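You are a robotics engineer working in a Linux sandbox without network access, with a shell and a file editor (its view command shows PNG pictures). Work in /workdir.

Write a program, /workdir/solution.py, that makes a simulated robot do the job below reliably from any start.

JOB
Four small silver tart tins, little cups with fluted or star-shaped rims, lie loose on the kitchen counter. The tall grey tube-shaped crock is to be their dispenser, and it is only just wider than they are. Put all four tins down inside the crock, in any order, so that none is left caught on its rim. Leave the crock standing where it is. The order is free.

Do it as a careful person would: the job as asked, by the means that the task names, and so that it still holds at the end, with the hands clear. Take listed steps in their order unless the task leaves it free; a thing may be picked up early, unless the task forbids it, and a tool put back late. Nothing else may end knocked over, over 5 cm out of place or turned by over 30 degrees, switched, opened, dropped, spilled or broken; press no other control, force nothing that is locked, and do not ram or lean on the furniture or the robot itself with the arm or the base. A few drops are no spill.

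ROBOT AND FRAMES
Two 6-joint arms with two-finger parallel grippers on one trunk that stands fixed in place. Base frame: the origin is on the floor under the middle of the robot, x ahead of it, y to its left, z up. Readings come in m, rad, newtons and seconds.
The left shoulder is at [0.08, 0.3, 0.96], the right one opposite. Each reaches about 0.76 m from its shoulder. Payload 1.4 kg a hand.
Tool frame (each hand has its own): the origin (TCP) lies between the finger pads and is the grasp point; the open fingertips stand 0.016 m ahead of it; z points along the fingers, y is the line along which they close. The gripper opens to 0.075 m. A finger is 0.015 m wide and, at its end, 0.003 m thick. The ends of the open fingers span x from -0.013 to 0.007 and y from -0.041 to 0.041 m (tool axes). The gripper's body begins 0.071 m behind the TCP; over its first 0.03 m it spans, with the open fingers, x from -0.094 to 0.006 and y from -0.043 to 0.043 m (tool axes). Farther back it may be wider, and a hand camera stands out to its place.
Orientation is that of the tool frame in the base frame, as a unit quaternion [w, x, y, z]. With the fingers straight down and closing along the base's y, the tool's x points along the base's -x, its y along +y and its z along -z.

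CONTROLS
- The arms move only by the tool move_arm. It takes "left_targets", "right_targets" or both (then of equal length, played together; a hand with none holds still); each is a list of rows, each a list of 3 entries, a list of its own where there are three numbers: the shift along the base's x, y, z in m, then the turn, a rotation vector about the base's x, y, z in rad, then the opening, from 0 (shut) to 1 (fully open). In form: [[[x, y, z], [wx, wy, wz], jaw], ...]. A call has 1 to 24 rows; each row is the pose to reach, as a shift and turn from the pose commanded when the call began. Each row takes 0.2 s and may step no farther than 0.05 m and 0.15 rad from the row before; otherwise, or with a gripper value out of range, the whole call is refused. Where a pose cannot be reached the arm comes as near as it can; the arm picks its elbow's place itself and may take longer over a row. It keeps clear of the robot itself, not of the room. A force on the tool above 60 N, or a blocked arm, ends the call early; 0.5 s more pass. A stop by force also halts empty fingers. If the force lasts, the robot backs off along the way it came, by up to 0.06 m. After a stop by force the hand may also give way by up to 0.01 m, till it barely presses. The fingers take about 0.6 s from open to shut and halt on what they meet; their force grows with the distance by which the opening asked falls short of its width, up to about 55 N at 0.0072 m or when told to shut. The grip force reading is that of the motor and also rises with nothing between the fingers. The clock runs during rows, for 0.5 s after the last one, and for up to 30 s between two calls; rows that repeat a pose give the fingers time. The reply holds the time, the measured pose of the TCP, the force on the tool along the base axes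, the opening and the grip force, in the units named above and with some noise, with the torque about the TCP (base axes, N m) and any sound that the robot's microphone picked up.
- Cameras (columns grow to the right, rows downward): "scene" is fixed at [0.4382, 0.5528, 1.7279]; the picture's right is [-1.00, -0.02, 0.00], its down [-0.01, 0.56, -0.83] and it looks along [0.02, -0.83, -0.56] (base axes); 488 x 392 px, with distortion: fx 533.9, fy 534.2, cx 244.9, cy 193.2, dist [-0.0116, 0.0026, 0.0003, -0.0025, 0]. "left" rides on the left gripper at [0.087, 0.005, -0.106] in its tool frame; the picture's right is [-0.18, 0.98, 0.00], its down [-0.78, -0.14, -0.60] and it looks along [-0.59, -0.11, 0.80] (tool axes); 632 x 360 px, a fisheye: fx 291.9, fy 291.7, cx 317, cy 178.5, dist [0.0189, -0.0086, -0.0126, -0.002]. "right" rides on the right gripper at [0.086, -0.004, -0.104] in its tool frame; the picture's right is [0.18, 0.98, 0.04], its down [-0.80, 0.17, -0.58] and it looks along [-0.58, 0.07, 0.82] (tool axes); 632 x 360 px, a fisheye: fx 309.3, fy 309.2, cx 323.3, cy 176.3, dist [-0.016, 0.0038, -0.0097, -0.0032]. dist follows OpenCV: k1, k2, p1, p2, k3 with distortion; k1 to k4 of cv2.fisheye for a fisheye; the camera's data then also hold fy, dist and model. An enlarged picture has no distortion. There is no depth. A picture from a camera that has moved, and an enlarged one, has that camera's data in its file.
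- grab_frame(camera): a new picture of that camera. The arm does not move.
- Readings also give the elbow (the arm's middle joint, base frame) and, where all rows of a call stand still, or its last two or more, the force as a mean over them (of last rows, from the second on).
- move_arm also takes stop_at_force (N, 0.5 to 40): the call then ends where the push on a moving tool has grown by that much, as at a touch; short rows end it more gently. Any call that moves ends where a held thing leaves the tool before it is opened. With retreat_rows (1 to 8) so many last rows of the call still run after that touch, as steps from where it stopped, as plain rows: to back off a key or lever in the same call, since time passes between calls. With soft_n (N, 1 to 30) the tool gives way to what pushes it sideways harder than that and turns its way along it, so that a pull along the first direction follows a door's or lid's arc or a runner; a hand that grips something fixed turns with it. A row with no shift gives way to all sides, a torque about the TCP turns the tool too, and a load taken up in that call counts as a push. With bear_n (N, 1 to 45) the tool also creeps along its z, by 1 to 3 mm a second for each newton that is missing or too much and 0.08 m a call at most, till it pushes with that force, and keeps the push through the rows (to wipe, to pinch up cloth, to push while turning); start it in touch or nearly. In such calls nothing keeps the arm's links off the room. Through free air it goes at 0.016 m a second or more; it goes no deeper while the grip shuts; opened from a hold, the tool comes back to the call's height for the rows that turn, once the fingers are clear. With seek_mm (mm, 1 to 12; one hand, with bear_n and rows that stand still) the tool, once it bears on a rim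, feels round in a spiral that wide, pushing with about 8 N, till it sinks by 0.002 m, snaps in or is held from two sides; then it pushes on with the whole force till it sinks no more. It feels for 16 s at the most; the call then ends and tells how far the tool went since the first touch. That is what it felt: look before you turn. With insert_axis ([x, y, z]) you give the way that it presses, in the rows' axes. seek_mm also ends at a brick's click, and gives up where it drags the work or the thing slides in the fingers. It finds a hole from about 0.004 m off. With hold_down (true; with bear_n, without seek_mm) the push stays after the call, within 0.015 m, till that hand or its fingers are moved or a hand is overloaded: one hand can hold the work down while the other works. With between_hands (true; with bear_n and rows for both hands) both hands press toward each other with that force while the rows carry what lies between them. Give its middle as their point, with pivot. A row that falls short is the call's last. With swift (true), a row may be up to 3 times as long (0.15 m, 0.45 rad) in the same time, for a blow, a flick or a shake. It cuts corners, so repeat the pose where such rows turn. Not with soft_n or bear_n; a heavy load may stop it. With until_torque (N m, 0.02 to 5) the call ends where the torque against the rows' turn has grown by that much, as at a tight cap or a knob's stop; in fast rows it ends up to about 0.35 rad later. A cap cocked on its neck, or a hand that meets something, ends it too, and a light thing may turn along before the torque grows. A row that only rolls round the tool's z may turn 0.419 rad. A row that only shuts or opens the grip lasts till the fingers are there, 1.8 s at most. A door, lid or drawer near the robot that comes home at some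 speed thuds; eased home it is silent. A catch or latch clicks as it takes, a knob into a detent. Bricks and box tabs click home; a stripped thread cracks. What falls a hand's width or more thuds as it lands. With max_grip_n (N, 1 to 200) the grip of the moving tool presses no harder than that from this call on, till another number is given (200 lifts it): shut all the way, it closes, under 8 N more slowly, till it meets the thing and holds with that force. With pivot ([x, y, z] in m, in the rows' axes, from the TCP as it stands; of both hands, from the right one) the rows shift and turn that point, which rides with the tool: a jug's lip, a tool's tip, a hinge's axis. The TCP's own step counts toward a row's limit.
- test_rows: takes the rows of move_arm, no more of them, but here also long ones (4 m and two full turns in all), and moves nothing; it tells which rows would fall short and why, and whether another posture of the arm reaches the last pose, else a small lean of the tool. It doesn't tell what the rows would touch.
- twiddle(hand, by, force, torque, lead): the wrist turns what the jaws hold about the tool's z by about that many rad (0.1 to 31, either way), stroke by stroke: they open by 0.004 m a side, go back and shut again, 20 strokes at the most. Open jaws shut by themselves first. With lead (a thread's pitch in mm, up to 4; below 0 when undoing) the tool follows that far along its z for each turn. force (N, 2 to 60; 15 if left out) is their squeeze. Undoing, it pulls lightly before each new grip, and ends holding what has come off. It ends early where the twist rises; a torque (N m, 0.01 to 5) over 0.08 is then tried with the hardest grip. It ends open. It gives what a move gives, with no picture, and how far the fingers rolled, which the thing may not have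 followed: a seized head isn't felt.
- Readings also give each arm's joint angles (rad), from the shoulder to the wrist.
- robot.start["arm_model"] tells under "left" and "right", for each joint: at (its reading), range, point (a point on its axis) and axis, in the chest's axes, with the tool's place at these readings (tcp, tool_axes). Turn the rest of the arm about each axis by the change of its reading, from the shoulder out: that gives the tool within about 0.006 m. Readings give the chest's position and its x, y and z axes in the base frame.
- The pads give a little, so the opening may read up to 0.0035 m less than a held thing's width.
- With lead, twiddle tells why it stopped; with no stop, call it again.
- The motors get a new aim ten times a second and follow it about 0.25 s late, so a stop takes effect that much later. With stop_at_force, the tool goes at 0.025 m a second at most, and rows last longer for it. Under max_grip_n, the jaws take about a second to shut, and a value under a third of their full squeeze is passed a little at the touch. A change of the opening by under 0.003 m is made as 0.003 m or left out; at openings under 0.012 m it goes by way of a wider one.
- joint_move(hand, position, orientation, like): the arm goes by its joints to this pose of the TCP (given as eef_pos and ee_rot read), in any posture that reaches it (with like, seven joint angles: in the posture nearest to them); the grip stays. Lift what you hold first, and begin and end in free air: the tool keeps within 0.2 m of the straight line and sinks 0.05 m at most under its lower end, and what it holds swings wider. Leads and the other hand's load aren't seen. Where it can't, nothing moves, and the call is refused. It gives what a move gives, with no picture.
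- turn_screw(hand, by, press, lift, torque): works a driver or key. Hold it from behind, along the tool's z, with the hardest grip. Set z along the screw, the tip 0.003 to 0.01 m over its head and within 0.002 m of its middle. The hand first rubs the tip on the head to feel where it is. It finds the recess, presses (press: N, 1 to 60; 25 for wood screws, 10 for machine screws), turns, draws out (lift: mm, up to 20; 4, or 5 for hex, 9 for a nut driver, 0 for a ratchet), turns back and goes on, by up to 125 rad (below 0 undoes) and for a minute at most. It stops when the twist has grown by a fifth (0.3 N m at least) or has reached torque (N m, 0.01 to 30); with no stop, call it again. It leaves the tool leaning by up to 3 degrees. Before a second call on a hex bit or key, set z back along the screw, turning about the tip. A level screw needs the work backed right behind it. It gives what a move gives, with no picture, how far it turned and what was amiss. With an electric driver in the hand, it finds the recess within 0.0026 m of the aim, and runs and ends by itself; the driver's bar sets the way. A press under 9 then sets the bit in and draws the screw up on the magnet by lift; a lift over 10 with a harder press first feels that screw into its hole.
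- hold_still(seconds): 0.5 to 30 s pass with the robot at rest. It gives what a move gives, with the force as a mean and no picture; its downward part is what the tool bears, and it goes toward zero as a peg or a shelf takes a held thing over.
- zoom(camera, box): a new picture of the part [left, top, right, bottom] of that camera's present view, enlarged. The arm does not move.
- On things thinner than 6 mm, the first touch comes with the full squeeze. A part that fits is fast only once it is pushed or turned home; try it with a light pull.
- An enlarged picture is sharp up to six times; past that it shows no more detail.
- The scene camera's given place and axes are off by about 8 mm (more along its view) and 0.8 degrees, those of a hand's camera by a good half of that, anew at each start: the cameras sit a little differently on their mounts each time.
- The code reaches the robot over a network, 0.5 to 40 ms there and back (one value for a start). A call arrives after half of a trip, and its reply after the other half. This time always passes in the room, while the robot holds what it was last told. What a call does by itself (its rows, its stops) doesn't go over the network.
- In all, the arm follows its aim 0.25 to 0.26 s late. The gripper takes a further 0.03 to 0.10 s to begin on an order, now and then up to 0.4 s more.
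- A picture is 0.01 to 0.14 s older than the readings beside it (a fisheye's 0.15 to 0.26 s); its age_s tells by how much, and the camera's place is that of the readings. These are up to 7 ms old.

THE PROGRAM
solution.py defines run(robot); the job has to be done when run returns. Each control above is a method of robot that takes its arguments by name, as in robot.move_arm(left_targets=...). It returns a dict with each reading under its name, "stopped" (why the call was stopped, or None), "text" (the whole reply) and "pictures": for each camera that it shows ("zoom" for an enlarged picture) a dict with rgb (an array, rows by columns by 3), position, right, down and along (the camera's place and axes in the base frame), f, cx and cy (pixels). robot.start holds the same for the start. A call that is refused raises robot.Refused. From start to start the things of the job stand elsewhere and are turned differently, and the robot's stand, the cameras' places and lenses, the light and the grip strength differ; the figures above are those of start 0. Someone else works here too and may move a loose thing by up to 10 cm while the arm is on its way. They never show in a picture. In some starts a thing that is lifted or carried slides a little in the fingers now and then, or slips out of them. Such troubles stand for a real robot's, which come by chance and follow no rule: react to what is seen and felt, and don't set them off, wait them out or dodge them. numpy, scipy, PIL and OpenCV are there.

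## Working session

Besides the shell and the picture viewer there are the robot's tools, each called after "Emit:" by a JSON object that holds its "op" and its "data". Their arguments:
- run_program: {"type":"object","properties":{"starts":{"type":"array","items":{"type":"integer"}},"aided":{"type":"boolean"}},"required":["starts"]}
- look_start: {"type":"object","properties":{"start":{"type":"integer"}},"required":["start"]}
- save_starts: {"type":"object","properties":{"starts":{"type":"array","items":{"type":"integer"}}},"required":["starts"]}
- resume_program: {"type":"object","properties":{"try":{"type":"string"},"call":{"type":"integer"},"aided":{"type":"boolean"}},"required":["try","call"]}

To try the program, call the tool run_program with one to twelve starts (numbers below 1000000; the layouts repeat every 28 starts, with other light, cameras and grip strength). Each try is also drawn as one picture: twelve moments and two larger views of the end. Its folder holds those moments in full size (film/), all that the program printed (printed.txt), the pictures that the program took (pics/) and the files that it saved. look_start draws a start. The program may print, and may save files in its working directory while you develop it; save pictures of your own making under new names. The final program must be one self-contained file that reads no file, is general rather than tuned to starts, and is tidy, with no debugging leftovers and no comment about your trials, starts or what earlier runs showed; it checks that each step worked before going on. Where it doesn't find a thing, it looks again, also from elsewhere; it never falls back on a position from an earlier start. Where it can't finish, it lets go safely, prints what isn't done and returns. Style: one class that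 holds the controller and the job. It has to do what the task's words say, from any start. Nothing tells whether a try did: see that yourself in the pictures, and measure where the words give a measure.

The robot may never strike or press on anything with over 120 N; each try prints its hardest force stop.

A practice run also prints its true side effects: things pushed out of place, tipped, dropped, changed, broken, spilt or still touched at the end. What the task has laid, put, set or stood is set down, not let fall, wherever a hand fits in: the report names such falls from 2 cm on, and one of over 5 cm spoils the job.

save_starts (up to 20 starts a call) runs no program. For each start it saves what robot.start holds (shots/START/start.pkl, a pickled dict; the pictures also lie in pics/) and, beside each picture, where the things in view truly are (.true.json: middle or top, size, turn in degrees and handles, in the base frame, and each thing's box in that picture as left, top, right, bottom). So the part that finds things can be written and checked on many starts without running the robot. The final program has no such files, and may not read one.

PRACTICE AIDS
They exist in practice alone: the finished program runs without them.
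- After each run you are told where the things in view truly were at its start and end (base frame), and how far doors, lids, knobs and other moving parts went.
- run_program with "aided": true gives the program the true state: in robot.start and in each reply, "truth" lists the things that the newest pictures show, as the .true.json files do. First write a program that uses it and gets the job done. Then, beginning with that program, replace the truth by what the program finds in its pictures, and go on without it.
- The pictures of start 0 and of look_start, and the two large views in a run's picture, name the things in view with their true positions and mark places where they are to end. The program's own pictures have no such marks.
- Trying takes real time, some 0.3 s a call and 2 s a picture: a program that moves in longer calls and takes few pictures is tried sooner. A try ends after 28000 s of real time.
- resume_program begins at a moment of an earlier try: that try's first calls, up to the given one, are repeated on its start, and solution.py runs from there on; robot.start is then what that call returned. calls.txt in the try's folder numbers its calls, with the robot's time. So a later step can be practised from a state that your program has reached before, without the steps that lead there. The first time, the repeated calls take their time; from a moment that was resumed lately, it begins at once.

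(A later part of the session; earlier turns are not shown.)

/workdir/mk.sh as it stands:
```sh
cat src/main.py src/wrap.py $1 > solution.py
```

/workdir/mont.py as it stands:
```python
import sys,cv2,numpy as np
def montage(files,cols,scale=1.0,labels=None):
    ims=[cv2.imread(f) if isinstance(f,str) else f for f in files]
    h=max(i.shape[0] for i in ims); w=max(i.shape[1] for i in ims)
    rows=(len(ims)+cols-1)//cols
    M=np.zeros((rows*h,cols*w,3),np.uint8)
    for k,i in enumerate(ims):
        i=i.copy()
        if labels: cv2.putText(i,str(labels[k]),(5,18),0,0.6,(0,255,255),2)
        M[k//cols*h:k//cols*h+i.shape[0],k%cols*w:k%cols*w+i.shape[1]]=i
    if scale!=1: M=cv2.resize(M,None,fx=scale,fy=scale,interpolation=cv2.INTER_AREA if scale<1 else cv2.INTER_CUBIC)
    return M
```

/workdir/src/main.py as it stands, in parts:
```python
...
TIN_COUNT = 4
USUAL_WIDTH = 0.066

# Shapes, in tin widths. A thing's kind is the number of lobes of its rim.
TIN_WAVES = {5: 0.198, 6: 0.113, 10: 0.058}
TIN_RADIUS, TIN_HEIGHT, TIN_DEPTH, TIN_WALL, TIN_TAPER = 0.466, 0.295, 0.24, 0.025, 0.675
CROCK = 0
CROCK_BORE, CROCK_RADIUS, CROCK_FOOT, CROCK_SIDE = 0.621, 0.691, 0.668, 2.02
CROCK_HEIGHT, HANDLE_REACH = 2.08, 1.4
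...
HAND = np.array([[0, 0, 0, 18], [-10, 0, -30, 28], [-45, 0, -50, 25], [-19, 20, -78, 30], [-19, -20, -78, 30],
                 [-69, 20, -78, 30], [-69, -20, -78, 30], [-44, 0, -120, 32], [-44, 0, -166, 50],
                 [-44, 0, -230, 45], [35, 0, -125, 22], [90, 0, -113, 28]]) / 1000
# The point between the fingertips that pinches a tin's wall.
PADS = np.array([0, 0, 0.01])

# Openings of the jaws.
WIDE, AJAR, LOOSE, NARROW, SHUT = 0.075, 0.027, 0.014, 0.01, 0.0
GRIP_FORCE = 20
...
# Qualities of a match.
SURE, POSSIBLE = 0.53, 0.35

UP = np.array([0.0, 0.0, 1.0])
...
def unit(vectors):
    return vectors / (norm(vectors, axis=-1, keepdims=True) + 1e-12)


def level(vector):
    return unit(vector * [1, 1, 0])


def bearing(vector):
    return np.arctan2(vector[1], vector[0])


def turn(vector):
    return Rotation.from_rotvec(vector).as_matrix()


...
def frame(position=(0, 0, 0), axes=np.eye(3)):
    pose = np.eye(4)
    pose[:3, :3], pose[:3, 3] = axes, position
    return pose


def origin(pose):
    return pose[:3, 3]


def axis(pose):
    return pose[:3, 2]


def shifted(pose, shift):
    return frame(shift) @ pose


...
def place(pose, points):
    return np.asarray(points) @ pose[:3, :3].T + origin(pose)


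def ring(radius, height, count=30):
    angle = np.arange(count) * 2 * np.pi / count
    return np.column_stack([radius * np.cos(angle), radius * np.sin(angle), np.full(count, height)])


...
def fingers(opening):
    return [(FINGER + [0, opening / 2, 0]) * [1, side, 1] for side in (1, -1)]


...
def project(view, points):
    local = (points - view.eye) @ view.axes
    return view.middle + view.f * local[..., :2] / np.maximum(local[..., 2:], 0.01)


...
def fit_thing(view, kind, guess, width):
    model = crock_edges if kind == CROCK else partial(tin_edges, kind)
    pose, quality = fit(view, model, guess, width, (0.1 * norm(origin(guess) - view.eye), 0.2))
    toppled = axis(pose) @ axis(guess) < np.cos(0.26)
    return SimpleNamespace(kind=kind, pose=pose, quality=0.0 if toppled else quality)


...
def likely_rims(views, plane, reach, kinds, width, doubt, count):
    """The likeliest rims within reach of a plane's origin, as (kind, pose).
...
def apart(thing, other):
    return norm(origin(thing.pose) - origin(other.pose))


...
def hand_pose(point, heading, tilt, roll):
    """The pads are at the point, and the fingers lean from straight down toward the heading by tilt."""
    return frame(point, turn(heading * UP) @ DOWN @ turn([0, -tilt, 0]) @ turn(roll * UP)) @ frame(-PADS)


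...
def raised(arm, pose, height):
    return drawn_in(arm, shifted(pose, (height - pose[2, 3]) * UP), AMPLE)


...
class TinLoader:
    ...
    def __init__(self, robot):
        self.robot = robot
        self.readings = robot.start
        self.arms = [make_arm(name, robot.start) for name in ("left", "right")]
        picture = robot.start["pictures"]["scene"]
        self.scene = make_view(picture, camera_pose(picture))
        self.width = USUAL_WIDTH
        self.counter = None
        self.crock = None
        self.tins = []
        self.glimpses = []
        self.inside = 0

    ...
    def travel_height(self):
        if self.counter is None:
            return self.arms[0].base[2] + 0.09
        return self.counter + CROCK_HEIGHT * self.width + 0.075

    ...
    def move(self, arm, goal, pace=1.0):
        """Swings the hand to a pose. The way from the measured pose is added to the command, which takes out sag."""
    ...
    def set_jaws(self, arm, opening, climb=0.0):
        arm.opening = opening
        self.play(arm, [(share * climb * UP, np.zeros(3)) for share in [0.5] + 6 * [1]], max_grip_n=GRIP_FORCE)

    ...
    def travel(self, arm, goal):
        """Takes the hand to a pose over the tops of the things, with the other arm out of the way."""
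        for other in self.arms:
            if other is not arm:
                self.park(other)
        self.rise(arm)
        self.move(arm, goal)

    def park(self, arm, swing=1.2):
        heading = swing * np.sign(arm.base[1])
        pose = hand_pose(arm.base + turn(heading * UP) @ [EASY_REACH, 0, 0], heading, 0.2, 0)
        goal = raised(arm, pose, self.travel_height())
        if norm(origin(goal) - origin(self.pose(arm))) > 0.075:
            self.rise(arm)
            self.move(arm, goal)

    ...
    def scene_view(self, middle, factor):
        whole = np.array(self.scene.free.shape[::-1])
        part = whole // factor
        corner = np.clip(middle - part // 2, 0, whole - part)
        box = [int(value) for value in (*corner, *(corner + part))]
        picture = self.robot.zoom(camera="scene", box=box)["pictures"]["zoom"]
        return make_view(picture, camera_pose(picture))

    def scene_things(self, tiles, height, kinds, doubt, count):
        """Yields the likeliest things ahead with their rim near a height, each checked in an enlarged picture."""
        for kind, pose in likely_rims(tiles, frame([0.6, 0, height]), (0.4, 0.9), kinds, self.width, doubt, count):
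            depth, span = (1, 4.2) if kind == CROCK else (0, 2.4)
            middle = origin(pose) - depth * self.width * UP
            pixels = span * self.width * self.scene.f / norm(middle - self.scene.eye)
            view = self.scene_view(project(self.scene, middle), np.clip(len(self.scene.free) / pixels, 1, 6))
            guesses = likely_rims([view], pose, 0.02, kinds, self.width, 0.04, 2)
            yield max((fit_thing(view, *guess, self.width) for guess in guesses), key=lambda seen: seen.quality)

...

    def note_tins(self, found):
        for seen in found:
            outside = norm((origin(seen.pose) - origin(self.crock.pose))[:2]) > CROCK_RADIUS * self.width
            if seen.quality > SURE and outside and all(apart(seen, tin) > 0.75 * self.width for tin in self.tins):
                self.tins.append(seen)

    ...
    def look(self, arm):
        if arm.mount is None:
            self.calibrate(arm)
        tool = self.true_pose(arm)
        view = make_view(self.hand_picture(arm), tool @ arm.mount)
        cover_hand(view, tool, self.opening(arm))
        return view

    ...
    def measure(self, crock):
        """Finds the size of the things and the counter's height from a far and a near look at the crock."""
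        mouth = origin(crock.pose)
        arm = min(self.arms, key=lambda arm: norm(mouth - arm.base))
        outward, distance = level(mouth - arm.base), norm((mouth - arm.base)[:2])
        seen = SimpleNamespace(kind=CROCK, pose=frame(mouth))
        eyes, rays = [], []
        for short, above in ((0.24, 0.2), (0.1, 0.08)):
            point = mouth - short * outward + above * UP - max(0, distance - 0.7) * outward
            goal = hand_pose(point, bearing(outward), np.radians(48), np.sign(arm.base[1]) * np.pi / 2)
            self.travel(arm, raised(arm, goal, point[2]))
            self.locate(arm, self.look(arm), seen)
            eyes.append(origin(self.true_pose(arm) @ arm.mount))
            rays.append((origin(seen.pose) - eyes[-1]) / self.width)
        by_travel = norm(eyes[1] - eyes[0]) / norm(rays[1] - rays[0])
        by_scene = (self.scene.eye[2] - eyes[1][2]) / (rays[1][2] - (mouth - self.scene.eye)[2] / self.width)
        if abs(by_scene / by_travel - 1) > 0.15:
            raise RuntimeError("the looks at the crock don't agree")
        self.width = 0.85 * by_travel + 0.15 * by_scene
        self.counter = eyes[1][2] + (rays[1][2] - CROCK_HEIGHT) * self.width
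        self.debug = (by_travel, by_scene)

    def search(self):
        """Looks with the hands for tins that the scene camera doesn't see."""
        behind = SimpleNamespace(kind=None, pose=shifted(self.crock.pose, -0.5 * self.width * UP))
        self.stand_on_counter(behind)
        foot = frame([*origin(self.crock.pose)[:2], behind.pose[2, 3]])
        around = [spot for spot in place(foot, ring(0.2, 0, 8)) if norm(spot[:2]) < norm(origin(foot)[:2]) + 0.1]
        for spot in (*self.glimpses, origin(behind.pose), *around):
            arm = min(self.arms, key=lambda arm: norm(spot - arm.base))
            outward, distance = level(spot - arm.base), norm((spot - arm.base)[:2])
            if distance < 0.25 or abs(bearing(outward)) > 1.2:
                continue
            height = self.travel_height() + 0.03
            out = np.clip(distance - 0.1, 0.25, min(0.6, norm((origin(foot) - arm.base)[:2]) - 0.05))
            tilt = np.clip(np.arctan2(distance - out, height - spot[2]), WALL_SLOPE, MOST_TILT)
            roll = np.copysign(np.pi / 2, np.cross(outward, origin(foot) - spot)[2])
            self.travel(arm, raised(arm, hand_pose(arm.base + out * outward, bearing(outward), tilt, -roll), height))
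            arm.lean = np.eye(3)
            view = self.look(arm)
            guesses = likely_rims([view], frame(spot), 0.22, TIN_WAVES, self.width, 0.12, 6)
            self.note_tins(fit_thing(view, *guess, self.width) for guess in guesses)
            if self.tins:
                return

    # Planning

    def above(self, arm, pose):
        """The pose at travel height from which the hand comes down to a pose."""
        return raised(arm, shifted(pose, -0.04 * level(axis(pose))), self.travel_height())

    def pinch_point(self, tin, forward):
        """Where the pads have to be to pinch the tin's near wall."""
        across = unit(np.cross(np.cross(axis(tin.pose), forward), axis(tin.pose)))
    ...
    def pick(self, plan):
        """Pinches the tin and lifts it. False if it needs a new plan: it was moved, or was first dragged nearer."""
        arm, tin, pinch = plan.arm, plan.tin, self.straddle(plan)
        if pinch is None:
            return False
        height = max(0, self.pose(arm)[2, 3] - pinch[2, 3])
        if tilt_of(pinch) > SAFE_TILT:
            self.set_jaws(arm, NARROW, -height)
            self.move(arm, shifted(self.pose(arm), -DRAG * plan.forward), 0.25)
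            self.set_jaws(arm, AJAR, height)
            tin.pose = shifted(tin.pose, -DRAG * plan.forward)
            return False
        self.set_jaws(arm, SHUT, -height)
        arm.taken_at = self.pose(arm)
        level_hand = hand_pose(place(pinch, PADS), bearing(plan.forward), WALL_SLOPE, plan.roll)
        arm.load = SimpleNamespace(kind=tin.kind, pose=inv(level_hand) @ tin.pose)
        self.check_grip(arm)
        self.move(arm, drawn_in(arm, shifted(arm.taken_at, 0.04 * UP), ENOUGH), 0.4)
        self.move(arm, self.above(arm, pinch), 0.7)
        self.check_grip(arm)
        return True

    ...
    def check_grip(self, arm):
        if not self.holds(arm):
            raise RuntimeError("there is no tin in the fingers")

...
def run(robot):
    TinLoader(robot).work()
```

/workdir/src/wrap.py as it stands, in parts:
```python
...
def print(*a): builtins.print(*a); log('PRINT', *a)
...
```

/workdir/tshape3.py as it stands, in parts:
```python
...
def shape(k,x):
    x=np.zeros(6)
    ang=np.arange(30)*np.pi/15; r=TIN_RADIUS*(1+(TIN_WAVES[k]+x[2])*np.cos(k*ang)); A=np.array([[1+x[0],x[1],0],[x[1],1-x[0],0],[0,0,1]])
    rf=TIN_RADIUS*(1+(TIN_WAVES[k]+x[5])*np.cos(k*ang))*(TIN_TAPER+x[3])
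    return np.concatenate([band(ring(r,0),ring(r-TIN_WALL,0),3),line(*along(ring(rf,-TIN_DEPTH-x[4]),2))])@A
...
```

View /workdir/v/z.jpg

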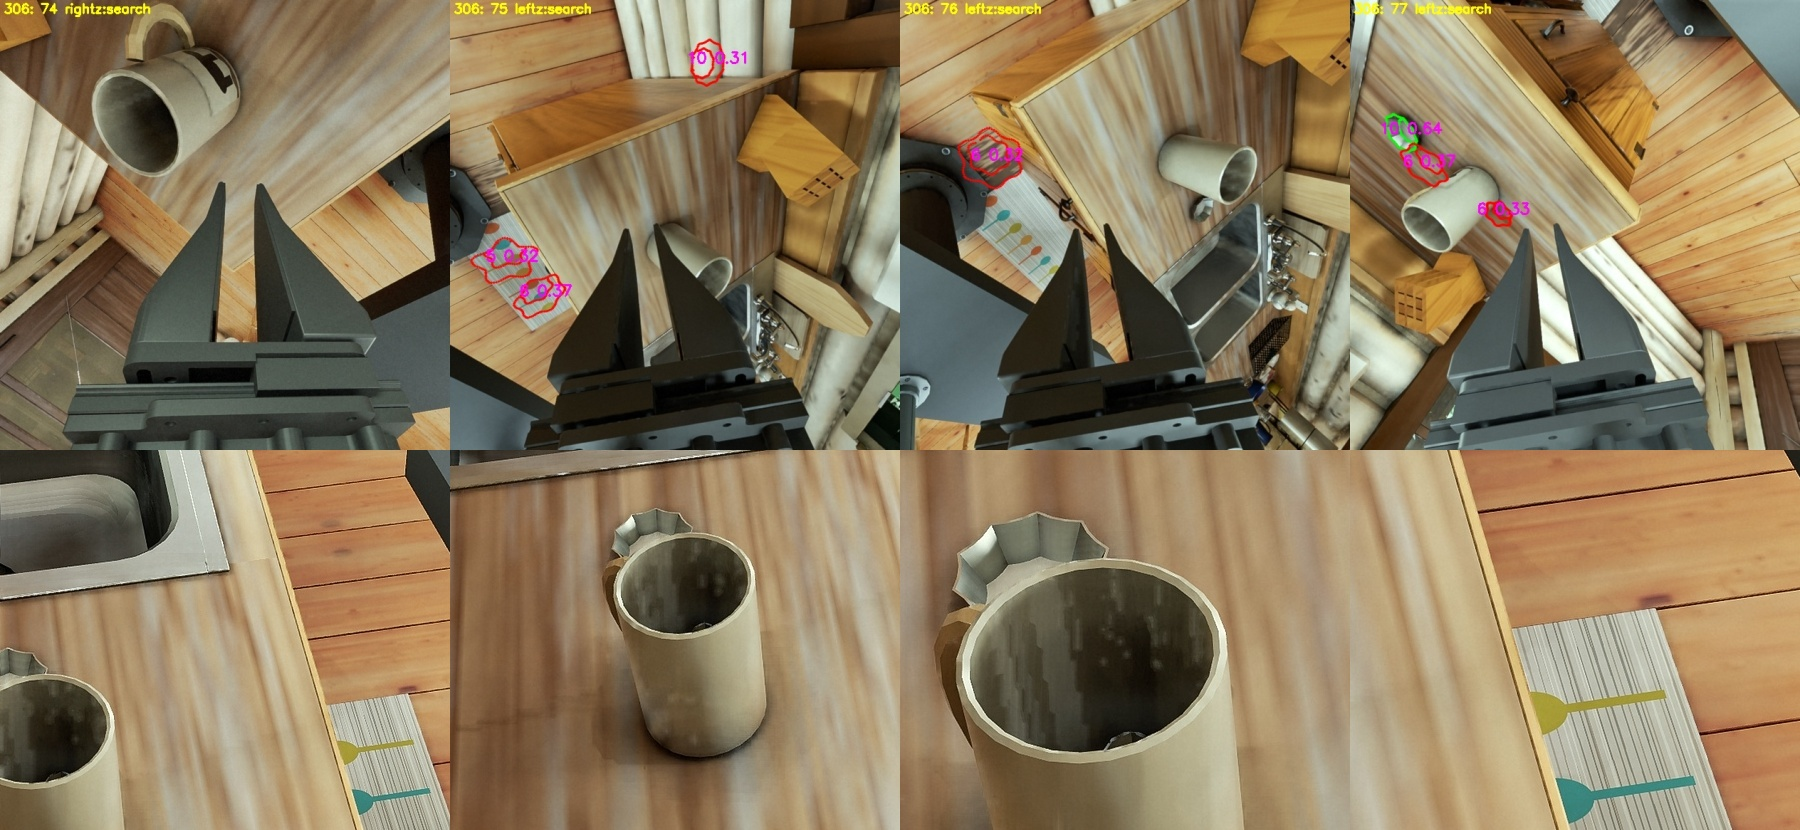

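```bash
cd /workdir && cp src/main.py src/main_v3.py && python3 - <<'EOF'
s=open('src/main.py').read()
def rep(a,b):
    global s
    assert s.count(a)==1,a
    s=s.replace(a,b)
a=s.index('    def search(self):'); b=s.index('    # Planning')
s=s[:a]+'''    def search(self):
        """Looks with the hands for tins that the scene camera doesn't see."""
        behind = SimpleNamespace(kind=None, pose=shifted(self.crock.pose, -0.5 * self.width * UP))
        self.stand(behind, self.counter)
        foot = frame([*origin(self.crock.pose)[:2], behind.pose[2, 3]])
        for spot in (*self.glimpses, origin(behind.pose), *place(foot, ring(0.2, 0, 7))[1:]):
            arm = min(self.arms, key=lambda arm: norm(spot - arm.base))
            outward, distance = level(spot - arm.base), norm((spot - arm.base)[:2])
            if distance < 0.25 or abs(bearing(outward)) > 1.2:
                continue
            point = arm.base + np.clip(distance - 0.12, 0.25, 0.5) * outward
            options = [raised(arm, hand_pose(point, bearing(outward), tilt, 0), self.travel_height() + 0.01)
                       for tilt in np.arange(0, 0.65, 0.1)]
            self.travel(arm, max(options, key=lambda pose: unit(place(inv(pose), spot) - HAND[-1, :3]) @ CLEAR_SIGHT))
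            arm.lean = np.eye(3)
            view = self.look(arm)
            guesses = likely_rims([view], frame(spot), 0.22, TIN_WAVES, self.width, 0.12, 6)
            self.note_tins(fit_thing(view, *guess, self.width) for guess in guesses)
            if self.tins:
                return

'''+s[b:]
rep('''# The point between the fingertips that pinches a tin's wall.
PADS = np.array([0, 0, 0.01])
''','''# The point between the fingertips that pinches a tin's wall.
PADS = np.array([0, 0, 0.01])
# The middle of what a hand's camera sees past the fingers.
CLEAR_SIGHT = np.array([-0.39, 0, 0.92])
''')
a=s.index('    def scene_things('); b=s.index('    def note_tins')
s=s[:a]+'''    def scene_things(self, tiles, middle, reach, kinds, doubt, count):
        """Yields the likeliest things with their rim within reach of a point, each checked in an enlarged picture."""
        for kind, pose in likely_rims(tiles, frame(middle), reach, kinds, self.width, doubt, count):
            depth, span = (1, 4.2) if kind == CROCK else (0, 2.4)
            centre = origin(pose) - depth * self.width * UP
            pixels = span * self.width * self.scene.f / norm(centre - self.scene.eye)
            view = self.scene_view(project(self.scene, centre), np.clip(len(self.scene.free) / pixels, 1, 6))
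            guesses = likely_rims([view], pose, 0.02, kinds, self.width, 0.04, 2)
            yield max((fit_thing(view, *guess, self.width) for guess in guesses), key=lambda seen: seen.quality)

    def stand(self, thing, ground):
        """Slides a thing along the scene camera's line of sight till it stands at the height of its ground."""
        ray = origin(thing.pose) - self.scene.eye
        height = ground + self.width * (CROCK_HEIGHT if thing.kind == CROCK else TIN_HEIGHT)
        upright = turn(bearing(thing.pose[:3, 0]) * UP)
        thing.pose = frame(self.scene.eye + ray * (height - self.scene.eye[2]) / ray[2], upright)

    def survey(self):
        """With the arms aside, finds the crock, the tins on the counter and any that lies on the crock's rim."""
        for swing in (1.2, 0.8, 1.5):
            for arm in self.arms:
                self.park(arm, swing)
            whole = np.array(self.scene.free.shape[::-1])
            tiles = [self.scene_view(whole * share, 2.75) for share in product((0, 0.5, 1), repeat=2)]
            crocks = self.scene_things(tiles, (*AHEAD, self.travel_height() - 0.06), AROUND, [CROCK], 0.15, 5)
            crock = next((seen for seen in crocks if seen.quality > SURE), None)
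            if crock:
                break
        else:
            raise RuntimeError("the crock isn't in sight")
        top = origin(crock.pose) + TIN_HEIGHT * self.width * UP
        tall = CROCK_HEIGHT * self.width
        found = [*self.scene_things(tiles, (*AHEAD, top[2] - tall), AROUND, TIN_WAVES, 0, TIN_COUNT + 3),
                 *self.scene_things(tiles, top, 0.06, TIN_WAVES, 0, 1)]
        if self.counter is None:
            self.measure(crock)
        self.stand(crock, self.counter)
        for seen in found:
            on_rim = seen.quality > SURE and norm(origin(seen.pose) - top) < 0.6 * tall
            self.stand(seen, crock.pose[2, 3] if on_rim else self.counter)
        self.crock, self.tins = crock, []
        self.note_tins(found)
        self.glimpses = [origin(seen.pose) for seen in found
                         if POSSIBLE < seen.quality <= SURE and apart(seen, crock) < 0.45]

'''+s[b:]
rep('''            outside = norm((origin(seen.pose) - origin(self.crock.pose))[:2]) > CROCK_RADIUS * self.width
''','''            offset = origin(seen.pose) - origin(self.crock.pose)
            outside = norm(offset[:2]) > CROCK_RADIUS * self.width or offset[2] > 0
''')
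rep('''USUAL_WIDTH = 0.066
''','''USUAL_WIDTH = 0.066
# The middle and the half sizes of the area in front of the robot where things are looked for.
AHEAD, AROUND = (0.6, 0), (0.4, 0.9)
''')
open('src/main.py','w').write(s)
EOF
cat > x4.py <<'EOF'


def hook(job, tap):
    """Test drops: the first tin is set on the rim, the next two are let go on the way."""
    deliver, rp, n = job.deliver, job.release_point, [0]
    def d(arm, roll):
        n[0] += 1
        if n[0] == 1:
            side = np.cross(UP, level(origin(job.crock.pose) - arm.base)) * np.sign(roll)
            job.release_point = lambda a, p: rp(a, p) + 0.6 * job.width * side + (origin(job.crock.pose)[2] + 0.017 - rp(a, p)[2]) * UP
            try: return deliver(arm, roll)
            finally: job.release_point = rp
        if n[0] in (3, 4):
            job.move(arm, shifted(job.pose(arm), -0.1 * UP + 0.03 * level(axis(job.pose(arm)))))
            job.set_jaws(arm, 0.009); job.set_jaws(arm, SHUT)
        return deliver(arm, roll)
    job.deliver = d
EOF
python3 tmock.py 0 12 20 26; sh mk.sh x4.py
```

```text
 0 rise 0.13/- park 0.13/156 travel 0.12/57 close_ 0.08/-9 pick 0.06/- delive 0.15/-9 t 112 cpu 1.4
12 rise 0.13/- park 0.13/- travel 0.12/56 close_ 0.10/-3 pick 0.07/- delive 0.05/-3 t 105 cpu 2.4
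20 rise 0.13/- park 0.13/57 travel 0.12/57 close_ 0.06/-5 pick 0.06/- delive 0.04/-5 t 152 cpu 3.6
26 rise 0.13/- park 0.13/57 travel 0.12/57 close_ 0.13/-7 pick 0.13/- delive 0.05/-7 t 117 cpu 2.6
```

Emit:
{"op": "run_program", "data": {"starts": [306,281,282,291], "aided": true}}

```text
start 306: the program ran to its end; ended at 350 s after 300 calls; force stops 0; side effects: cookie mould was dropped, not set down; picture: runs/021_start306/film.png
truly, at the start (base frame, m): tart tin middle [0.437, -0.241, 0.885], turned -15.0 degrees; utensil crock middle [0.576, -0.05, 0.943], turned 35.0 degrees; tart tin middle [0.572, -0.191, 0.885], turned -177.0 degrees; tart tin middle [0.572, 0.104, 0.885], turned 166.0 degrees; tart tin middle [0.41, -0.105, 0.885], turned -165.0 degrees; candle drawer middle [0.555, -0.031, 0.755], slid to 0.0 (shut 0.0, open 0.345)
truly, at the end (base frame, m): utensil crock middle [0.577, -0.051, 0.943], turned 35.0 degrees; tart tin middle [0.566, -0.037, 0.911], turned -151.0 degrees; tart tin middle [0.567, -0.037, 0.902], turned 171.0 degrees; tart tin middle [0.2, -0.106, 0.056], turned 67.0 degrees
truly, parts that move: candle drawer slides from 0 (shut) to 345 (open) mm: 0 at the start, 0 to 0 on the way, 0 at the end; drinking water tap turns from 0 (shut) to 50 (open) degrees: -0 at the start, -0 to -0 on the way, -0 at the end; paper towel roll turns from 0 (shut) to 360 (open) degrees: -0 at the start, -0 to -0 on the way, -0 at the end
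Trouble at 50 s: the crock isn't where it was
Trouble at 139 s: there is no tin in the fingers
Trouble at 185 s: there is no tin in the fingers
Not done: 3 of 4 tins were seen to go into the crock; no other was found.
time 350 cpu 95 pics 173

start 281: the program ran to its end; ended at 311 s after 241 calls; force stops 0; side effects: cookie mould on the floor; picture: runs/021_start281/film.png
truly, at the start (base frame, m): tart tin middle [0.527, -0.212, 0.888], turned 25.0 degrees; utensil crock middle [0.548, -0.066, 0.95], turned 2.0 degrees; tart tin middle [0.636, -0.227, 0.888], turned 102.0 degrees; tart tin middle [0.482, 0.074, 0.888], turned -137.0 degrees; tart tin middle [0.415, -0.049, 0.888], turned -75.0 degrees; candle drawer middle [0.564, 0.001, 0.756], slid to 0.0 (shut 0.0, open 0.348)
truly, at the end (base frame, m): 
truly, parts that move: candle drawer slides from 0 (shut) to 348 (open) mm: 0 at the start, 0 to 0 on the way, 0 at the end; paper towel roll turns from 0 (shut) to 360 (open) degrees: 0 at the start, 0 to 0 on the way, 0 at the end; drinking water tap turns from 0 (shut) to 50 (open) degrees: -0 at the start, -0 to -0 on the way, -0 at the end
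Trouble at 46 s: the crock isn't where it was
Trouble at 192 s: there is no tin in the fingers
Not done: 3 of 4 tins were seen to go into the crock; no other was found.
time 311 cpu 85 pics 129

start 282: the program ran to its end; ended at 320 s after 274 calls; force stops 0; side effects: cookie mould on the floor; picture: runs/021_start282/film.png
truly, at the start (base frame, m): tart tin middle [0.557, -0.084, 0.854], turned -7.0 degrees; utensil crock middle [0.606, 0.038, 0.91], turned -92.0 degrees; tart tin middle [0.601, -0.183, 0.854], turned -19.0 degrees; tart tin middle [0.44, 0.166, 0.854], turned 118.0 degrees; tart tin middle [0.412, -0.03, 0.854], turned 99.0 degrees; candle drawer middle [0.559, 0.019, 0.729], slid to 0.0 (shut 0.0, open 0.333); drinking water tap middle [0.793, -0.397, 0.896], turned to -0.0 degrees (shut 0.0, open 50.0); faucet spout middle [0.781, -0.533, 0.912], turned to 0.0 degrees (shut 0.0, open 92.0)
truly, at the end (base frame, m): tart tin middle [0.625, 0.034, 0.878], turned -4.0 degrees; utensil crock middle [0.606, 0.038, 0.91], turned -92.0 degrees; tart tin middle [0.625, 0.033, 0.87], turned 34.0 degrees; tart tin middle [0.625, 0.033, 0.861], turned 160.0 degrees; tart tin middle [0.272, 0.054, 0.012], turned -31.0 degrees
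truly, parts that move: candle drawer slides from 0 (shut) to 333 (open) mm: 0 at the start, 0 to 0 on the way, 0 at the end; drinking water tap turns from 0 (shut) to 50 (open) degrees: -0 at the start, -0 to -0 on the way, -0 at the end; faucet spout turns from 0 (shut) to 92 (open) degrees: 0 at the start, 0 to 0 on the way, 0 at the end; paper towel roll turns from 0 (shut) to 360 (open) degrees: 0 at the start, 0 to 0 on the way, 0 at the end; hot tap turns from 0 (shut) to 70 (open) degrees: 0 at the start, 0 to 0 on the way, 0 at the end
Trouble at 45 s: the crock isn't where it was
Trouble at 133 s: there is no tin in the fingers
Trouble at 177 s: there is no tin in the fingers
Not done: 3 of 4 tins were seen to go into the crock; no other was found.
time 320 cpu 86 pics 152

start 291: the program ran to its end; ended at 330 s after 280 calls; force stops 0; side effects: cookie mould on the floor; picture: runs/021_start291/film.png
truly, at the start (base frame, m): tart tin middle [0.511, -0.096, 0.877], turned -61.0 degrees; utensil crock middle [0.645, -0.038, 0.936], turned 26.0 degrees; tart tin middle [0.604, -0.171, 0.877], turned 36.0 degrees; tart tin middle [0.473, 0.207, 0.877], turned 65.0 degrees; tart tin middle [0.428, 0.042, 0.877], turned 10.0 degrees; candle drawer middle [0.574, 0.042, 0.748], slid to 0.0 (shut 0.0, open 0.343); slotted wooden block middle [0.753, 0.124, 0.967], turned 20.0 degrees
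truly, at the end (base frame, m): tart tin middle [0.638, -0.018, 0.884], turned -83.0 degrees; utensil crock middle [0.645, -0.037, 0.936], turned 26.0 degrees; tart tin middle [0.638, -0.017, 0.903], turned 52.0 degrees; tart tin middle [0.637, -0.018, 0.894], turned 52.0 degrees; tart tin middle [0.461, -0.104, 0.012], turned -130.0 degrees
truly, parts that move: candle drawer slides from 0 (shut) to 343 (open) mm: 0 at the start, 0 to 0 on the way, 0 at the end; paper towel roll turns from 0 (shut) to 360 (open) degrees: 0 at the start, 0 to 0 on the way, 0 at the end; drinking water tap turns from 0 (shut) to 50 (open) degrees: -0 at the start, -0 to -0 on the way, -0 at the end; faucet spout turns from 0 (shut) to 92 (open) degrees: 0 at the start, 0 to 0 on the way, 0 at the end; hot tap turns from 0 (shut) to 70 (open) degrees: 0 at the start, 0 to 0 on the way, 0 at the end
Trouble at 47 s: the crock isn't where it was
Trouble at 133 s: there is no tin in the fingers
Trouble at 186 s: there is no tin in the fingers
Not done: 3 of 4 tins were seen to go into the crock; no other was found.
time 330 cpu 86 pics 153
```

```bash
cd /workdir && for d in runs/021*; do echo == $d; grep -E "SURVEY|PICK|PRINT" $d/out.txt | cut -c1-190; done
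```

```text
== runs/021_start281
SURVEY 21 [(0, 0.9, [557, -38, 1030]), (6, 0.8, [535, -202, 908]), (5, 0.81, [493, 82, 908]), (6, 0.84, [425, -39, 908])] glimpses [[645, -222, 908]]
PICK right kind 6 [425, -39, 908] roll -90 tilt 26 heading 36 cost 0.03
PRINT Trouble at 46 s: the crock isn't where it was
SURVEY 46 [(0, 0.9, [557, -38, 1030]), (6, 0.8, [535, -202, 908]), (6, 0.83, [431, -37, 908]), (5, 0.81, [493, 82, 908])] glimpses [[645, -222, 908]]
PICK right kind 6 [535, -202, 908] roll 90 tilt 26 heading 12 cost 0.06
PICK right kind 6 [431, -37, 908] roll -90 tilt 26 heading 35 cost 0.08
PICK left kind 5 [493, 82, 908] roll -90 tilt 26 heading -27 cost 0.12
PRINT Trouble at 192 s: there is no tin in the fingers
SURVEY 90 [(0, 0.91, [557, -38, 1030])] glimpses [[398, -151, 908], [643, -222, 908]]
PICK right kind 10 [629, -230, 915] roll -90 tilt 26 heading 22 cost 0.18
SURVEY 121 [(0, 0.92, [557, -38, 1030])] glimpses [[398, -151, 908]]
PRINT Not done: 3 of 4 tins were seen to go into the crock; no other was found.
PRINT time 311 cpu 85 pics 129
== runs/021_start282
SURVEY 21 [(0, 0.68, [625, 34, 980]), (6, 0.92, [557, -89, 871]), (10, 0.96, [601, -187, 871]), (6, 0.9, [413, -37, 871]), (5, 0.92, [439, 158, 871])] glimpses []
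PICK left kind 5 [439, 158, 871] roll 90 tilt 26 heading -21 cost 0.09
PRINT Trouble at 45 s: the crock isn't where it was
SURVEY 46 [(0, 0.68, [625, 34, 980]), (6, 0.93, [557, -89, 871]), (10, 0.96, [601, -188, 871]), (6, 0.89, [413, -37, 871]), (5, 0.87, [440, 165, 871])] glimpses []
PICK left kind 5 [440, 165, 871] roll 90 tilt 26 heading -20 cost 0.12
PICK left kind 6 [413, -37, 871] roll 90 tilt 26 heading -44 cost 0.06
PRINT Trouble at 133 s: there is no tin in the fingers
SURVEY 79 [(0, 0.68, [625, 34, 980]), (6, 0.92, [557, -89, 871]), (10, 0.96, [601, -188, 871])] glimpses []
PICK right kind 10 [601, -188, 871] roll -90 tilt 26 heading 12 cost 0.27
PRINT Trouble at 177 s: there is no tin in the fingers
SURVEY 103 [(0, 0.67, [625, 34, 980]), (6, 0.93, [557, -89, 871]), (10, 0.95, [561, -197, 871])] glimpses []
PICK right kind 10 [561, -197, 871] roll -90 tilt 26 heading 12 cost 0.27
PICK right kind 10 [631, -164, 875] roll -90 tilt 26 heading 13 cost 0.24
PICK right kind 6 [557, -89, 871] roll -90 tilt 26 heading 23 cost 0.24
SURVEY 145 [(0, 0.68, [625, 34, 980])] glimpses []
PRINT Not done: 3 of 4 tins were seen to go into the crock; no other was found.
PRINT time 320 cpu 86 pics 152
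== runs/021_start291
SURVEY 21 [(0, 0.89, [611, -23, 1003]), (6, 0.89, [489, -100, 887]), (5, 0.82, [447, 193, 887]), (10, 0.9, [581, -172, 887]), (6, 0.83, [405, 34, 887])] glimpses []
PICK right kind 6 [489, -100, 887] roll -90 tilt 26 heading 25 cost 0.09
PRINT Trouble at 47 s: the crock isn't where it was
SURVEY 47 [(0, 0.89, [611, -23, 1003]), (5, 0.79, [447, 193, 887]), (6, 0.9, [491, -102, 887]), (10, 0.89, [581, -172, 887]), (6, 0.83, [405, 34, 887])] glimpses []
PICK right kind 6 [491, -102, 887] roll -90 tilt 26 heading 25 cost 0.12
PICK right kind 10 [581, -172, 887] roll -90 tilt 26 heading 14 cost 0.18
PRINT Trouble at 133 s: there is no tin in the fingers
SURVEY 80 [(0, 0.89, [611, -23, 1003]), (5, 0.82, [447, 193, 887]), (10, 0.9, [522, -164, 887]), (6, 0.82, [405, 34, 887])] glimpses []
PICK right kind 10 [522, -164, 887] roll -90 tilt 26 heading 16 cost 0.12
PICK right kind 6 [405, 34, 887] roll -90 tilt 26 heading 44 cost 0.09
PRINT Trouble at 186 s: there is no tin in the fingers
SURVEY 106 [(0, 0.89, [611, -23, 1003]), (5, 0.79, [447, 193, 887]), (10, 0.84, [601, -131, 887])] glimpses []
PICK right kind 5 [447, 193, 887] roll -90 tilt 26 heading 52 cost 0.12
PICK right kind 10 [601, -131, 887] roll 90 tilt 26 heading 17 cost 0.30
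SURVEY 145 [(0, 0.89, [611, -23, 1003])] glimpses []
PRINT Not done: 3 of 4 tins were seen to go into the crock; no other was found.
PRINT time 330 cpu 86 pics 153
== runs/021_start306
SURVEY 21 [(0, 0.95, [565, 1, 1026]), (6, 0.85, [415, -69, 911]), (5, 0.88, [571, 134, 911]), (6, 0.86, [442, -200, 911])] glimpses []
PICK right kind 6 [415, -69, 911] roll -90 tilt 26 heading 33 cost 0.06
PICK right kind 6 [407, -104, 912] roll -90 tilt 26 heading 30 cost 0.06
PRINT Trouble at 50 s: the crock isn't where it was
SURVEY 48 [(0, 0.94, [565, 1, 1026]), (6, 0.84, [415, -71, 911]), (5, 0.89, [571, 134, 911]), (6, 0.87, [442, -200, 911])] glimpses []
PICK right kind 6 [442, -200, 911] roll 90 tilt 26 heading 15 cost 0.09
PICK right kind 6 [432, -238, 912] roll 90 tilt 26 heading 9 cost 0.06
PICK right kind 6 [415, -71, 911] roll 90 tilt 26 heading 33 cost 0.04
PRINT Trouble at 139 s: there is no tin in the fingers
SURVEY 83 [(0, 0.94, [565, 0, 1026]), (5, 0.88, [571, 134, 911])] glimpses []
PICK left kind 5 [571, 134, 911] roll -90 tilt 26 heading -33 cost 0.19
PICK left kind 5 [568, 102, 898] roll -90 tilt 26 heading -51 cost 0.37
PRINT Trouble at 185 s: there is no tin in the fingers
SURVEY 109 [(0, 0.94, [565, 0, 1026]), (5, 0.88, [515, 212, 911])] glimpses []
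PICK left kind 5 [515, 212, 911] roll 90 tilt 26 heading -11 cost 0.09
SURVEY 137 [(0, 0.94, [565, 0, 1026])] glimpses []
PICK right kind 10 [569, -191, 920] roll 90 tilt 26 heading 12 cost 0.09
SURVEY 166 [(0, 0.94, [565, 0, 1026])] glimpses []
PRINT Not done: 3 of 4 tins were seen to go into the crock; no other was found.
PRINT time 350 cpu 95 pics 173
```

```bash
cd /workdir && for s in 281 282; do grep -B7 "crock isn't" runs/021_start$s/out.txt | cut -c1-150 | grep -v "t="; done; grep -h "kind 0 q 0.[56]" runs/019_start281/out.txt runs/020_start306/out.txt | cut -c1-100; python3 - <<'EOF'
import pickle,re,subprocess
args=[]
for s in (281,282,291,306):
    T=open(f'/workdir/runs/021_start{s}/out.txt').read().split("crock isn't")[0]; i=int(re.findall(r'pic (\d+) LOC',T)[-1])+1; args+=[f'021_start{s}',f'^{i} ']
for d in ('019_start281','020_start306'):
    T=open(f'/workdir/runs/{d}/out.txt').read(); i=min(re.findall(r'pic (\d+) LOC kind 0 q (\S+)',T),key=lambda x:x[1])[0]; args+=[d,f'^{i} ']
subprocess.run(['python3','show.py','3']+args,cwd='/workdir')
import cv2; z=cv2.imread('/workdir/v/z.jpg'); cv2.imwrite('/workdir/v/z.jpg',cv2.resize(z,None,fx=.75,fy=.75,interpolation=cv2.INTER_AREA))
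EOF
```

```text
 pic 26 LOC kind 0 q 0.70 [548, -44, 1028] err [0, 1, 6] true [547, -45, 1022] lean [-1.8  1.1  0. ] load q 0.73 [0, -26, 19] [-0.01 -0.46 -0.89] err 
   GAP deliver ahead 61.8 fwd 3.2 side -44.9 tilt 32
PRINT Trouble at 46 s: the crock isn't where it was
 pic 26 LOC kind 0 q 0.85 [626, 41, 982] err [0, 4, 6] true [625, 37, 976] lean [ 1.1 -0.4 -0. ] load q 0.78 [1, 24, 15] [ 0.01  0.45 -0.89] err [-3, 
   GAP deliver ahead 69.4 fwd 0.6 side -41.0 tilt 36
PRINT Trouble at 45 s: the crock isn't where it was
 pic 18 LOC kind 0 q 0.61 [542, -55, 1042] err [-5, -10, 20] true [547, -45, 1022] lean [-1.9  0.2  
 pic 26 LOC kind 0 q 0.64 [545, -43, 1029] err [-2, 2, 7] true [547, -45, 1022] lean [-1.2  2.   0. 
 pic 27 LOC kind 0 q 0.63 [545, -42, 1030] err [-2, 3, 8] true [547, -45, 1022] lean [-1.6  2.3  0. 
 pic 28 LOC kind 0 q 0.66 [547, -41, 1028] err [0, 4, 6] true [547, -45, 1022] lean [-0.9  1.5  0. ]
 pic 29 LOC kind 0 q 0.61 [545, -43, 1031] err [-2, 2, 9] true [547, -45, 1022] lean [-1.4  2.2  0. 
 pic 36 LOC kind 0 q 0.68 [546, -41, 1028] err [-1, 4, 6] true [547, -45, 1022] lean [-0.8  1.3  0. 
 pic 37 LOC kind 0 q 0.65 [544, -43, 1031] err [-3, 2, 9] true [547, -45, 1022] lean [-1.3  2.1  0. 
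 pic 38 LOC kind 0 q 0.60 [545, -44, 1028] err [-2, 1, 6] true [547, -45, 1022] lean [-1.3  1.7  0. 
 pic 39 LOC kind 0 q 0.59 [545, -43, 1030] err [-2, 2, 8] true [547, -45, 1022] lean [-1.5  2.2  0. 
 pic 76 LOC kind 0 q 0.63 [546, -41, 1025] err [-2, 4, 3] true [547, -45, 1022] lean [-1.6  2.4 -0. 
 pic 77 LOC kind 0 q 0.59 [546, -40, 1027] err [-2, 5, 5] true [547, -45, 1022] lean [-1.7  2.2 -0. 
 pic 78 LOC kind 0 q 0.64 [544, -41, 1031] err [-4, 4, 9] true [547, -45, 1022] lean [-2.1  2.5 -0. 
 pic 79 LOC kind 0 q 0.64 [546, -40, 1028] err [-1, 5, 6] true [547, -45, 1022] lean [-1.1  1.9 -0. 
 pic 31 LOC kind 0 q 0.63 [561, -32, 1026] err [-4, 2, 15] true [565, -34, 1011] lean [-2.4  4.5 -0.
 pic 41 LOC kind 0 q 0.66 [559, -30, 1026] err [-5, 4, 15] true [565, -34, 1011] lean [-1.7  4.6 -0.
 pic 42 LOC kind 0 q 0.65 [559, -30, 1026] err [-6, 4, 15] true [565, -34, 1011] lean [-2.4  4.7 -0.
 pic 84 LOC kind 0 q 0.66 [560, -33, 1026] err [-5, 1, 15] true [565, -34, 1011] lean [-1.8  4.5 -0.
 pic 85 LOC kind 0 q 0.66 [560, -33, 1027] err [-5, 1, 16] true [565, -34, 1011] lean [-2.7  4.6 -0.
```

View /workdir/v/z.jpg

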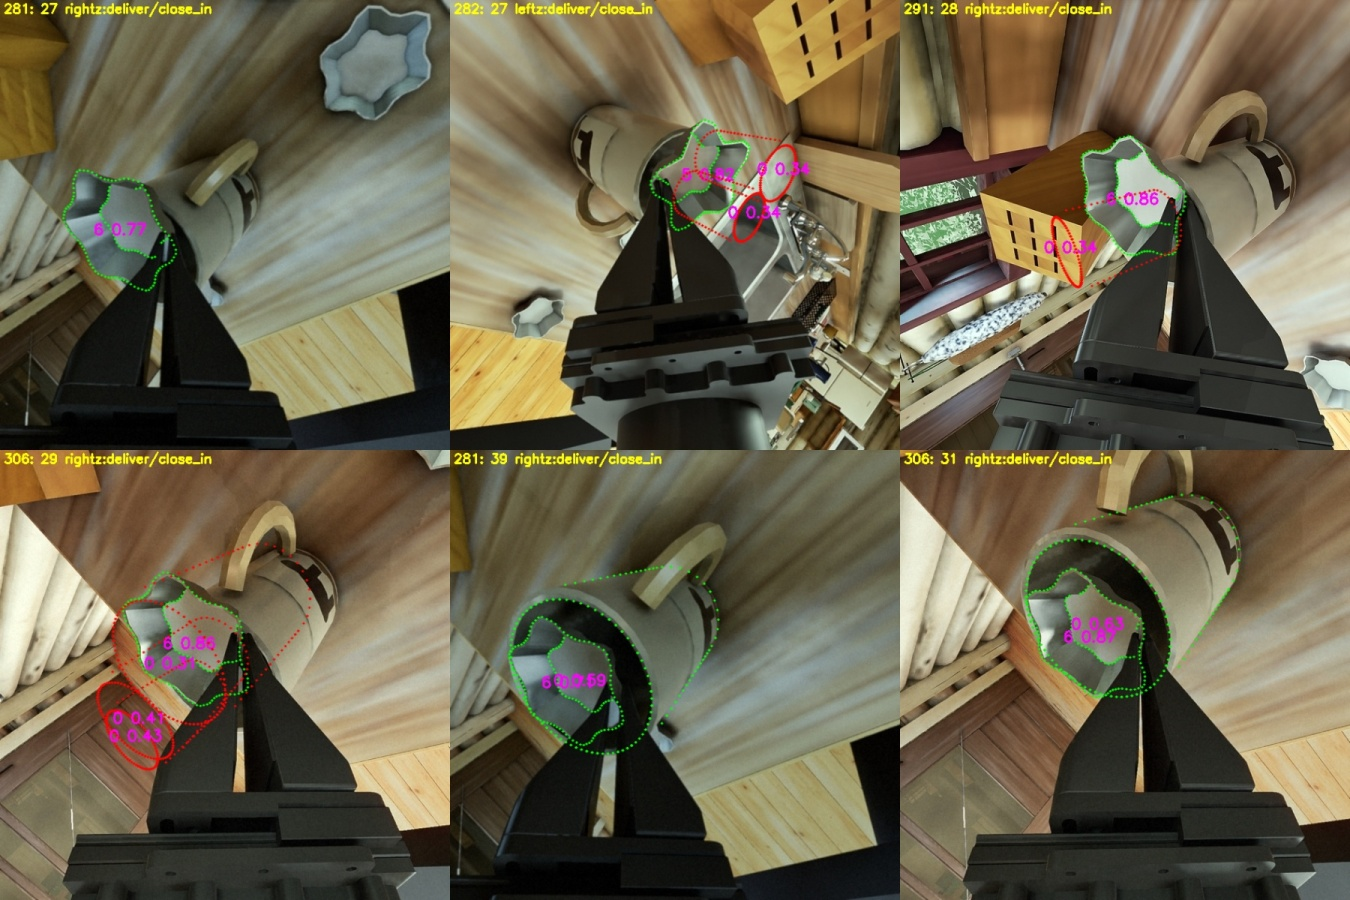

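```bash
cd /workdir && python3 - <<'EOF'
import re,glob,numpy as np
np.set_printoptions(suppress=True,precision=1,linewidth=200)
R=[]
for d in sorted(glob.glob('runs/018*')+glob.glob('runs/019*')+glob.glob('runs/020*')):
    T=open(d+'/out.txt').read(); m=re.findall(r'LOC kind 0 q \S+ \[.*?\] err (\[.*?\]) true (\[.*?\])',T)
    sc=np.subtract(eval(re.search(r'SURVEY \d+ \[\(0, \S+ (\[.*?\])',T)[1]),eval(m[0][1]))
    R.append([sc[:2],eval(m[1][0])[:2],eval(m[2][0])[:2]])
R=np.array(R,float); n=lambda x:np.linalg.norm(x,axis=1)
print('scene',np.sort(n(R[:,0]))); print('hand',np.sort(n(R[:,1])))
for k in (0,0.5,0.7,0.85,1): e=n((1-k)*R[:,0]+k*R[:,1]-R[:,2]); print(k,e.mean().round(1),e.max().round(1))
EOF
grep -n "def stand" -A7 src/main.py; grep -n "def locate" -A14 src/main.py
```

```text
scene [ 3.   3.  10.3 10.4 11.2 12.2 12.4 13.6 15.6 16.2 17.  17.  17.1 19.4 20.4 22.4 22.5 23.3 25.3 26.5 29.7 31.4 35. ]
hand [ 2.2  3.6  4.   5.1  5.4  5.8  5.8  6.3  6.7  7.8  8.   9.5 12.4 12.5 12.6 14.9 15.3 15.5 16.8 17.  18.7 22.5 22.8]
0 17.2 34.2
0.5 9.5 17.7
0.7 7.9 15.4
0.85 7.9 20.2
1 9.2 25.1
590:    def stand(self, thing, ground):
591-        """Slides a thing along the scene camera's line of sight till it stands at the height of its ground."""
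592-        ray = origin(thing.pose) - self.scene.eye
593-        height = ground + self.width * (CROCK_HEIGHT if thing.kind == CROCK else TIN_HEIGHT)
594-        upright = turn(bearing(thing.pose[:3, 0]) * UP)
595-        thing.pose = frame(self.scene.eye + ray * (height - self.scene.eye[2]) / ray[2], upright)
596-
597-    def survey(self):
659:    def locate(self, arm, view, thing):
660-        """Finds a standing thing anew. As it is upright, it also tells how the hand truly leans."""
661-        for reach, doubt in ((0.025, 0.08), (0.14, 0.2)):
662-            seen = find_near(view, thing, self.width, reach, doubt)
663-            if seen.quality > SURE:
664-                righting = turn(np.cross(axis(seen.pose), UP))
665-                if Rotation.from_matrix(righting @ arm.lean).magnitude() < 0.2:
666-                    arm.lean = righting @ arm.lean
667-                    seen.pose = turned(seen.pose, righting, origin(self.pose(arm)))
668-                thing.pose = seen.pose
669-                return
670-        raise RuntimeError(f"the {'crock' if thing.kind == CROCK else 'tin'} isn't where it was")
671-
672-    def measure(self, crock):
673-        """Finds the size of the things and the counter's height from a far and a near look at the crock."""
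```

```bash
cd /workdir && python3 - <<'EOF'
s=open('src/main.py').read()
def rep(a,b):
    global s
    assert s.count(a)==1,a
    s=s.replace(a,b)
rep('''        self.width = USUAL_WIDTH
''','''        self.scene_shift = np.zeros(3)
        self.width = USUAL_WIDTH
''')
rep('''frame(self.scene.eye + ray * (height - self.scene.eye[2]) / ray[2], upright)''','''frame(self.scene.eye + self.scene_shift + ray * (height - self.scene.eye[2]) / ray[2], upright)''')
rep('''        self.debug = (by_travel, by_scene)
''','''        seen.pose = frame(mouth)
        self.stand(seen, self.counter)
        self.scene_shift = 0.7 * (eyes[1] + rays[1] * self.width - origin(seen.pose))
''')
rep('''"""Finds the size of the things and the counter's height from a far and a near look at the crock."""''','''"""Finds the things' size, the counter's height and the scene camera's error from two looks at the crock."""''')
rep('''shifted(self.crock.pose, -0.5 * self.width * UP))''','''shifted(self.crock.pose, -0.5 * self.width * UP - self.scene_shift))''')
rep('''            if seen.quality > SURE:
                righting''','''            unmoved_crock = thing.kind == CROCK and apart(seen, thing) < 0.012
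            if seen.quality > (LIKELY if unmoved_crock else SURE):
                righting''')
rep('SURE, POSSIBLE = 0.53, 0.35','SURE, LIKELY, POSSIBLE = 0.52, 0.42, 0.33')
rep('''        self.move(arm, self.above(arm, pinch), 0.7)
        self.check_grip(arm)''','''        self.move(arm, raised(arm, pinch, self.travel_height()), 0.7)
        self.check_grip(arm)''')
open('src/main.py','w').write(s)
EOF
cat > x4.py <<'EOF'


def hook(job, tap):
    """Test: the first tin is set on the rim."""
    deliver, rp, n = job.deliver, job.release_point, [0]
    def d(arm, roll):
        n[0] += 1
        if n[0] == 1:
            side = -np.cross(UP, level(origin(job.crock.pose) - arm.base)) * np.sign(roll)
            job.release_point = lambda a, p: rp(a, p) + 0.6 * job.width * side + (origin(job.crock.pose)[2] + 0.015 - rp(a, p)[2]) * UP
            try: return deliver(arm, roll)
            finally: job.release_point = rp
        return deliver(arm, roll)
    job.deliver = d
EOF
python3 tmock.py 0 12 20 26; sh mk.sh x4.py
```

```text
 0 rise 0.13/- park 0.13/156 travel 0.12/57 close_ 0.08/-9 pick 0.06/- delive 0.15/-9 t 111 cpu 1.3
12 rise 0.13/- park 0.13/- travel 0.12/56 close_ 0.10/-3 pick 0.07/- delive 0.05/-3 t 105 cpu 2.3
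20 rise 0.13/- park 0.13/57 travel 0.12/57 close_ 0.06/-5 pick 0.06/- delive 0.04/-5 t 152 cpu 3.5
26 rise 0.13/- park 0.13/57 travel 0.12/57 close_ 0.13/-7 pick 0.13/- delive 0.05/-7 t 116 cpu 2.5
```

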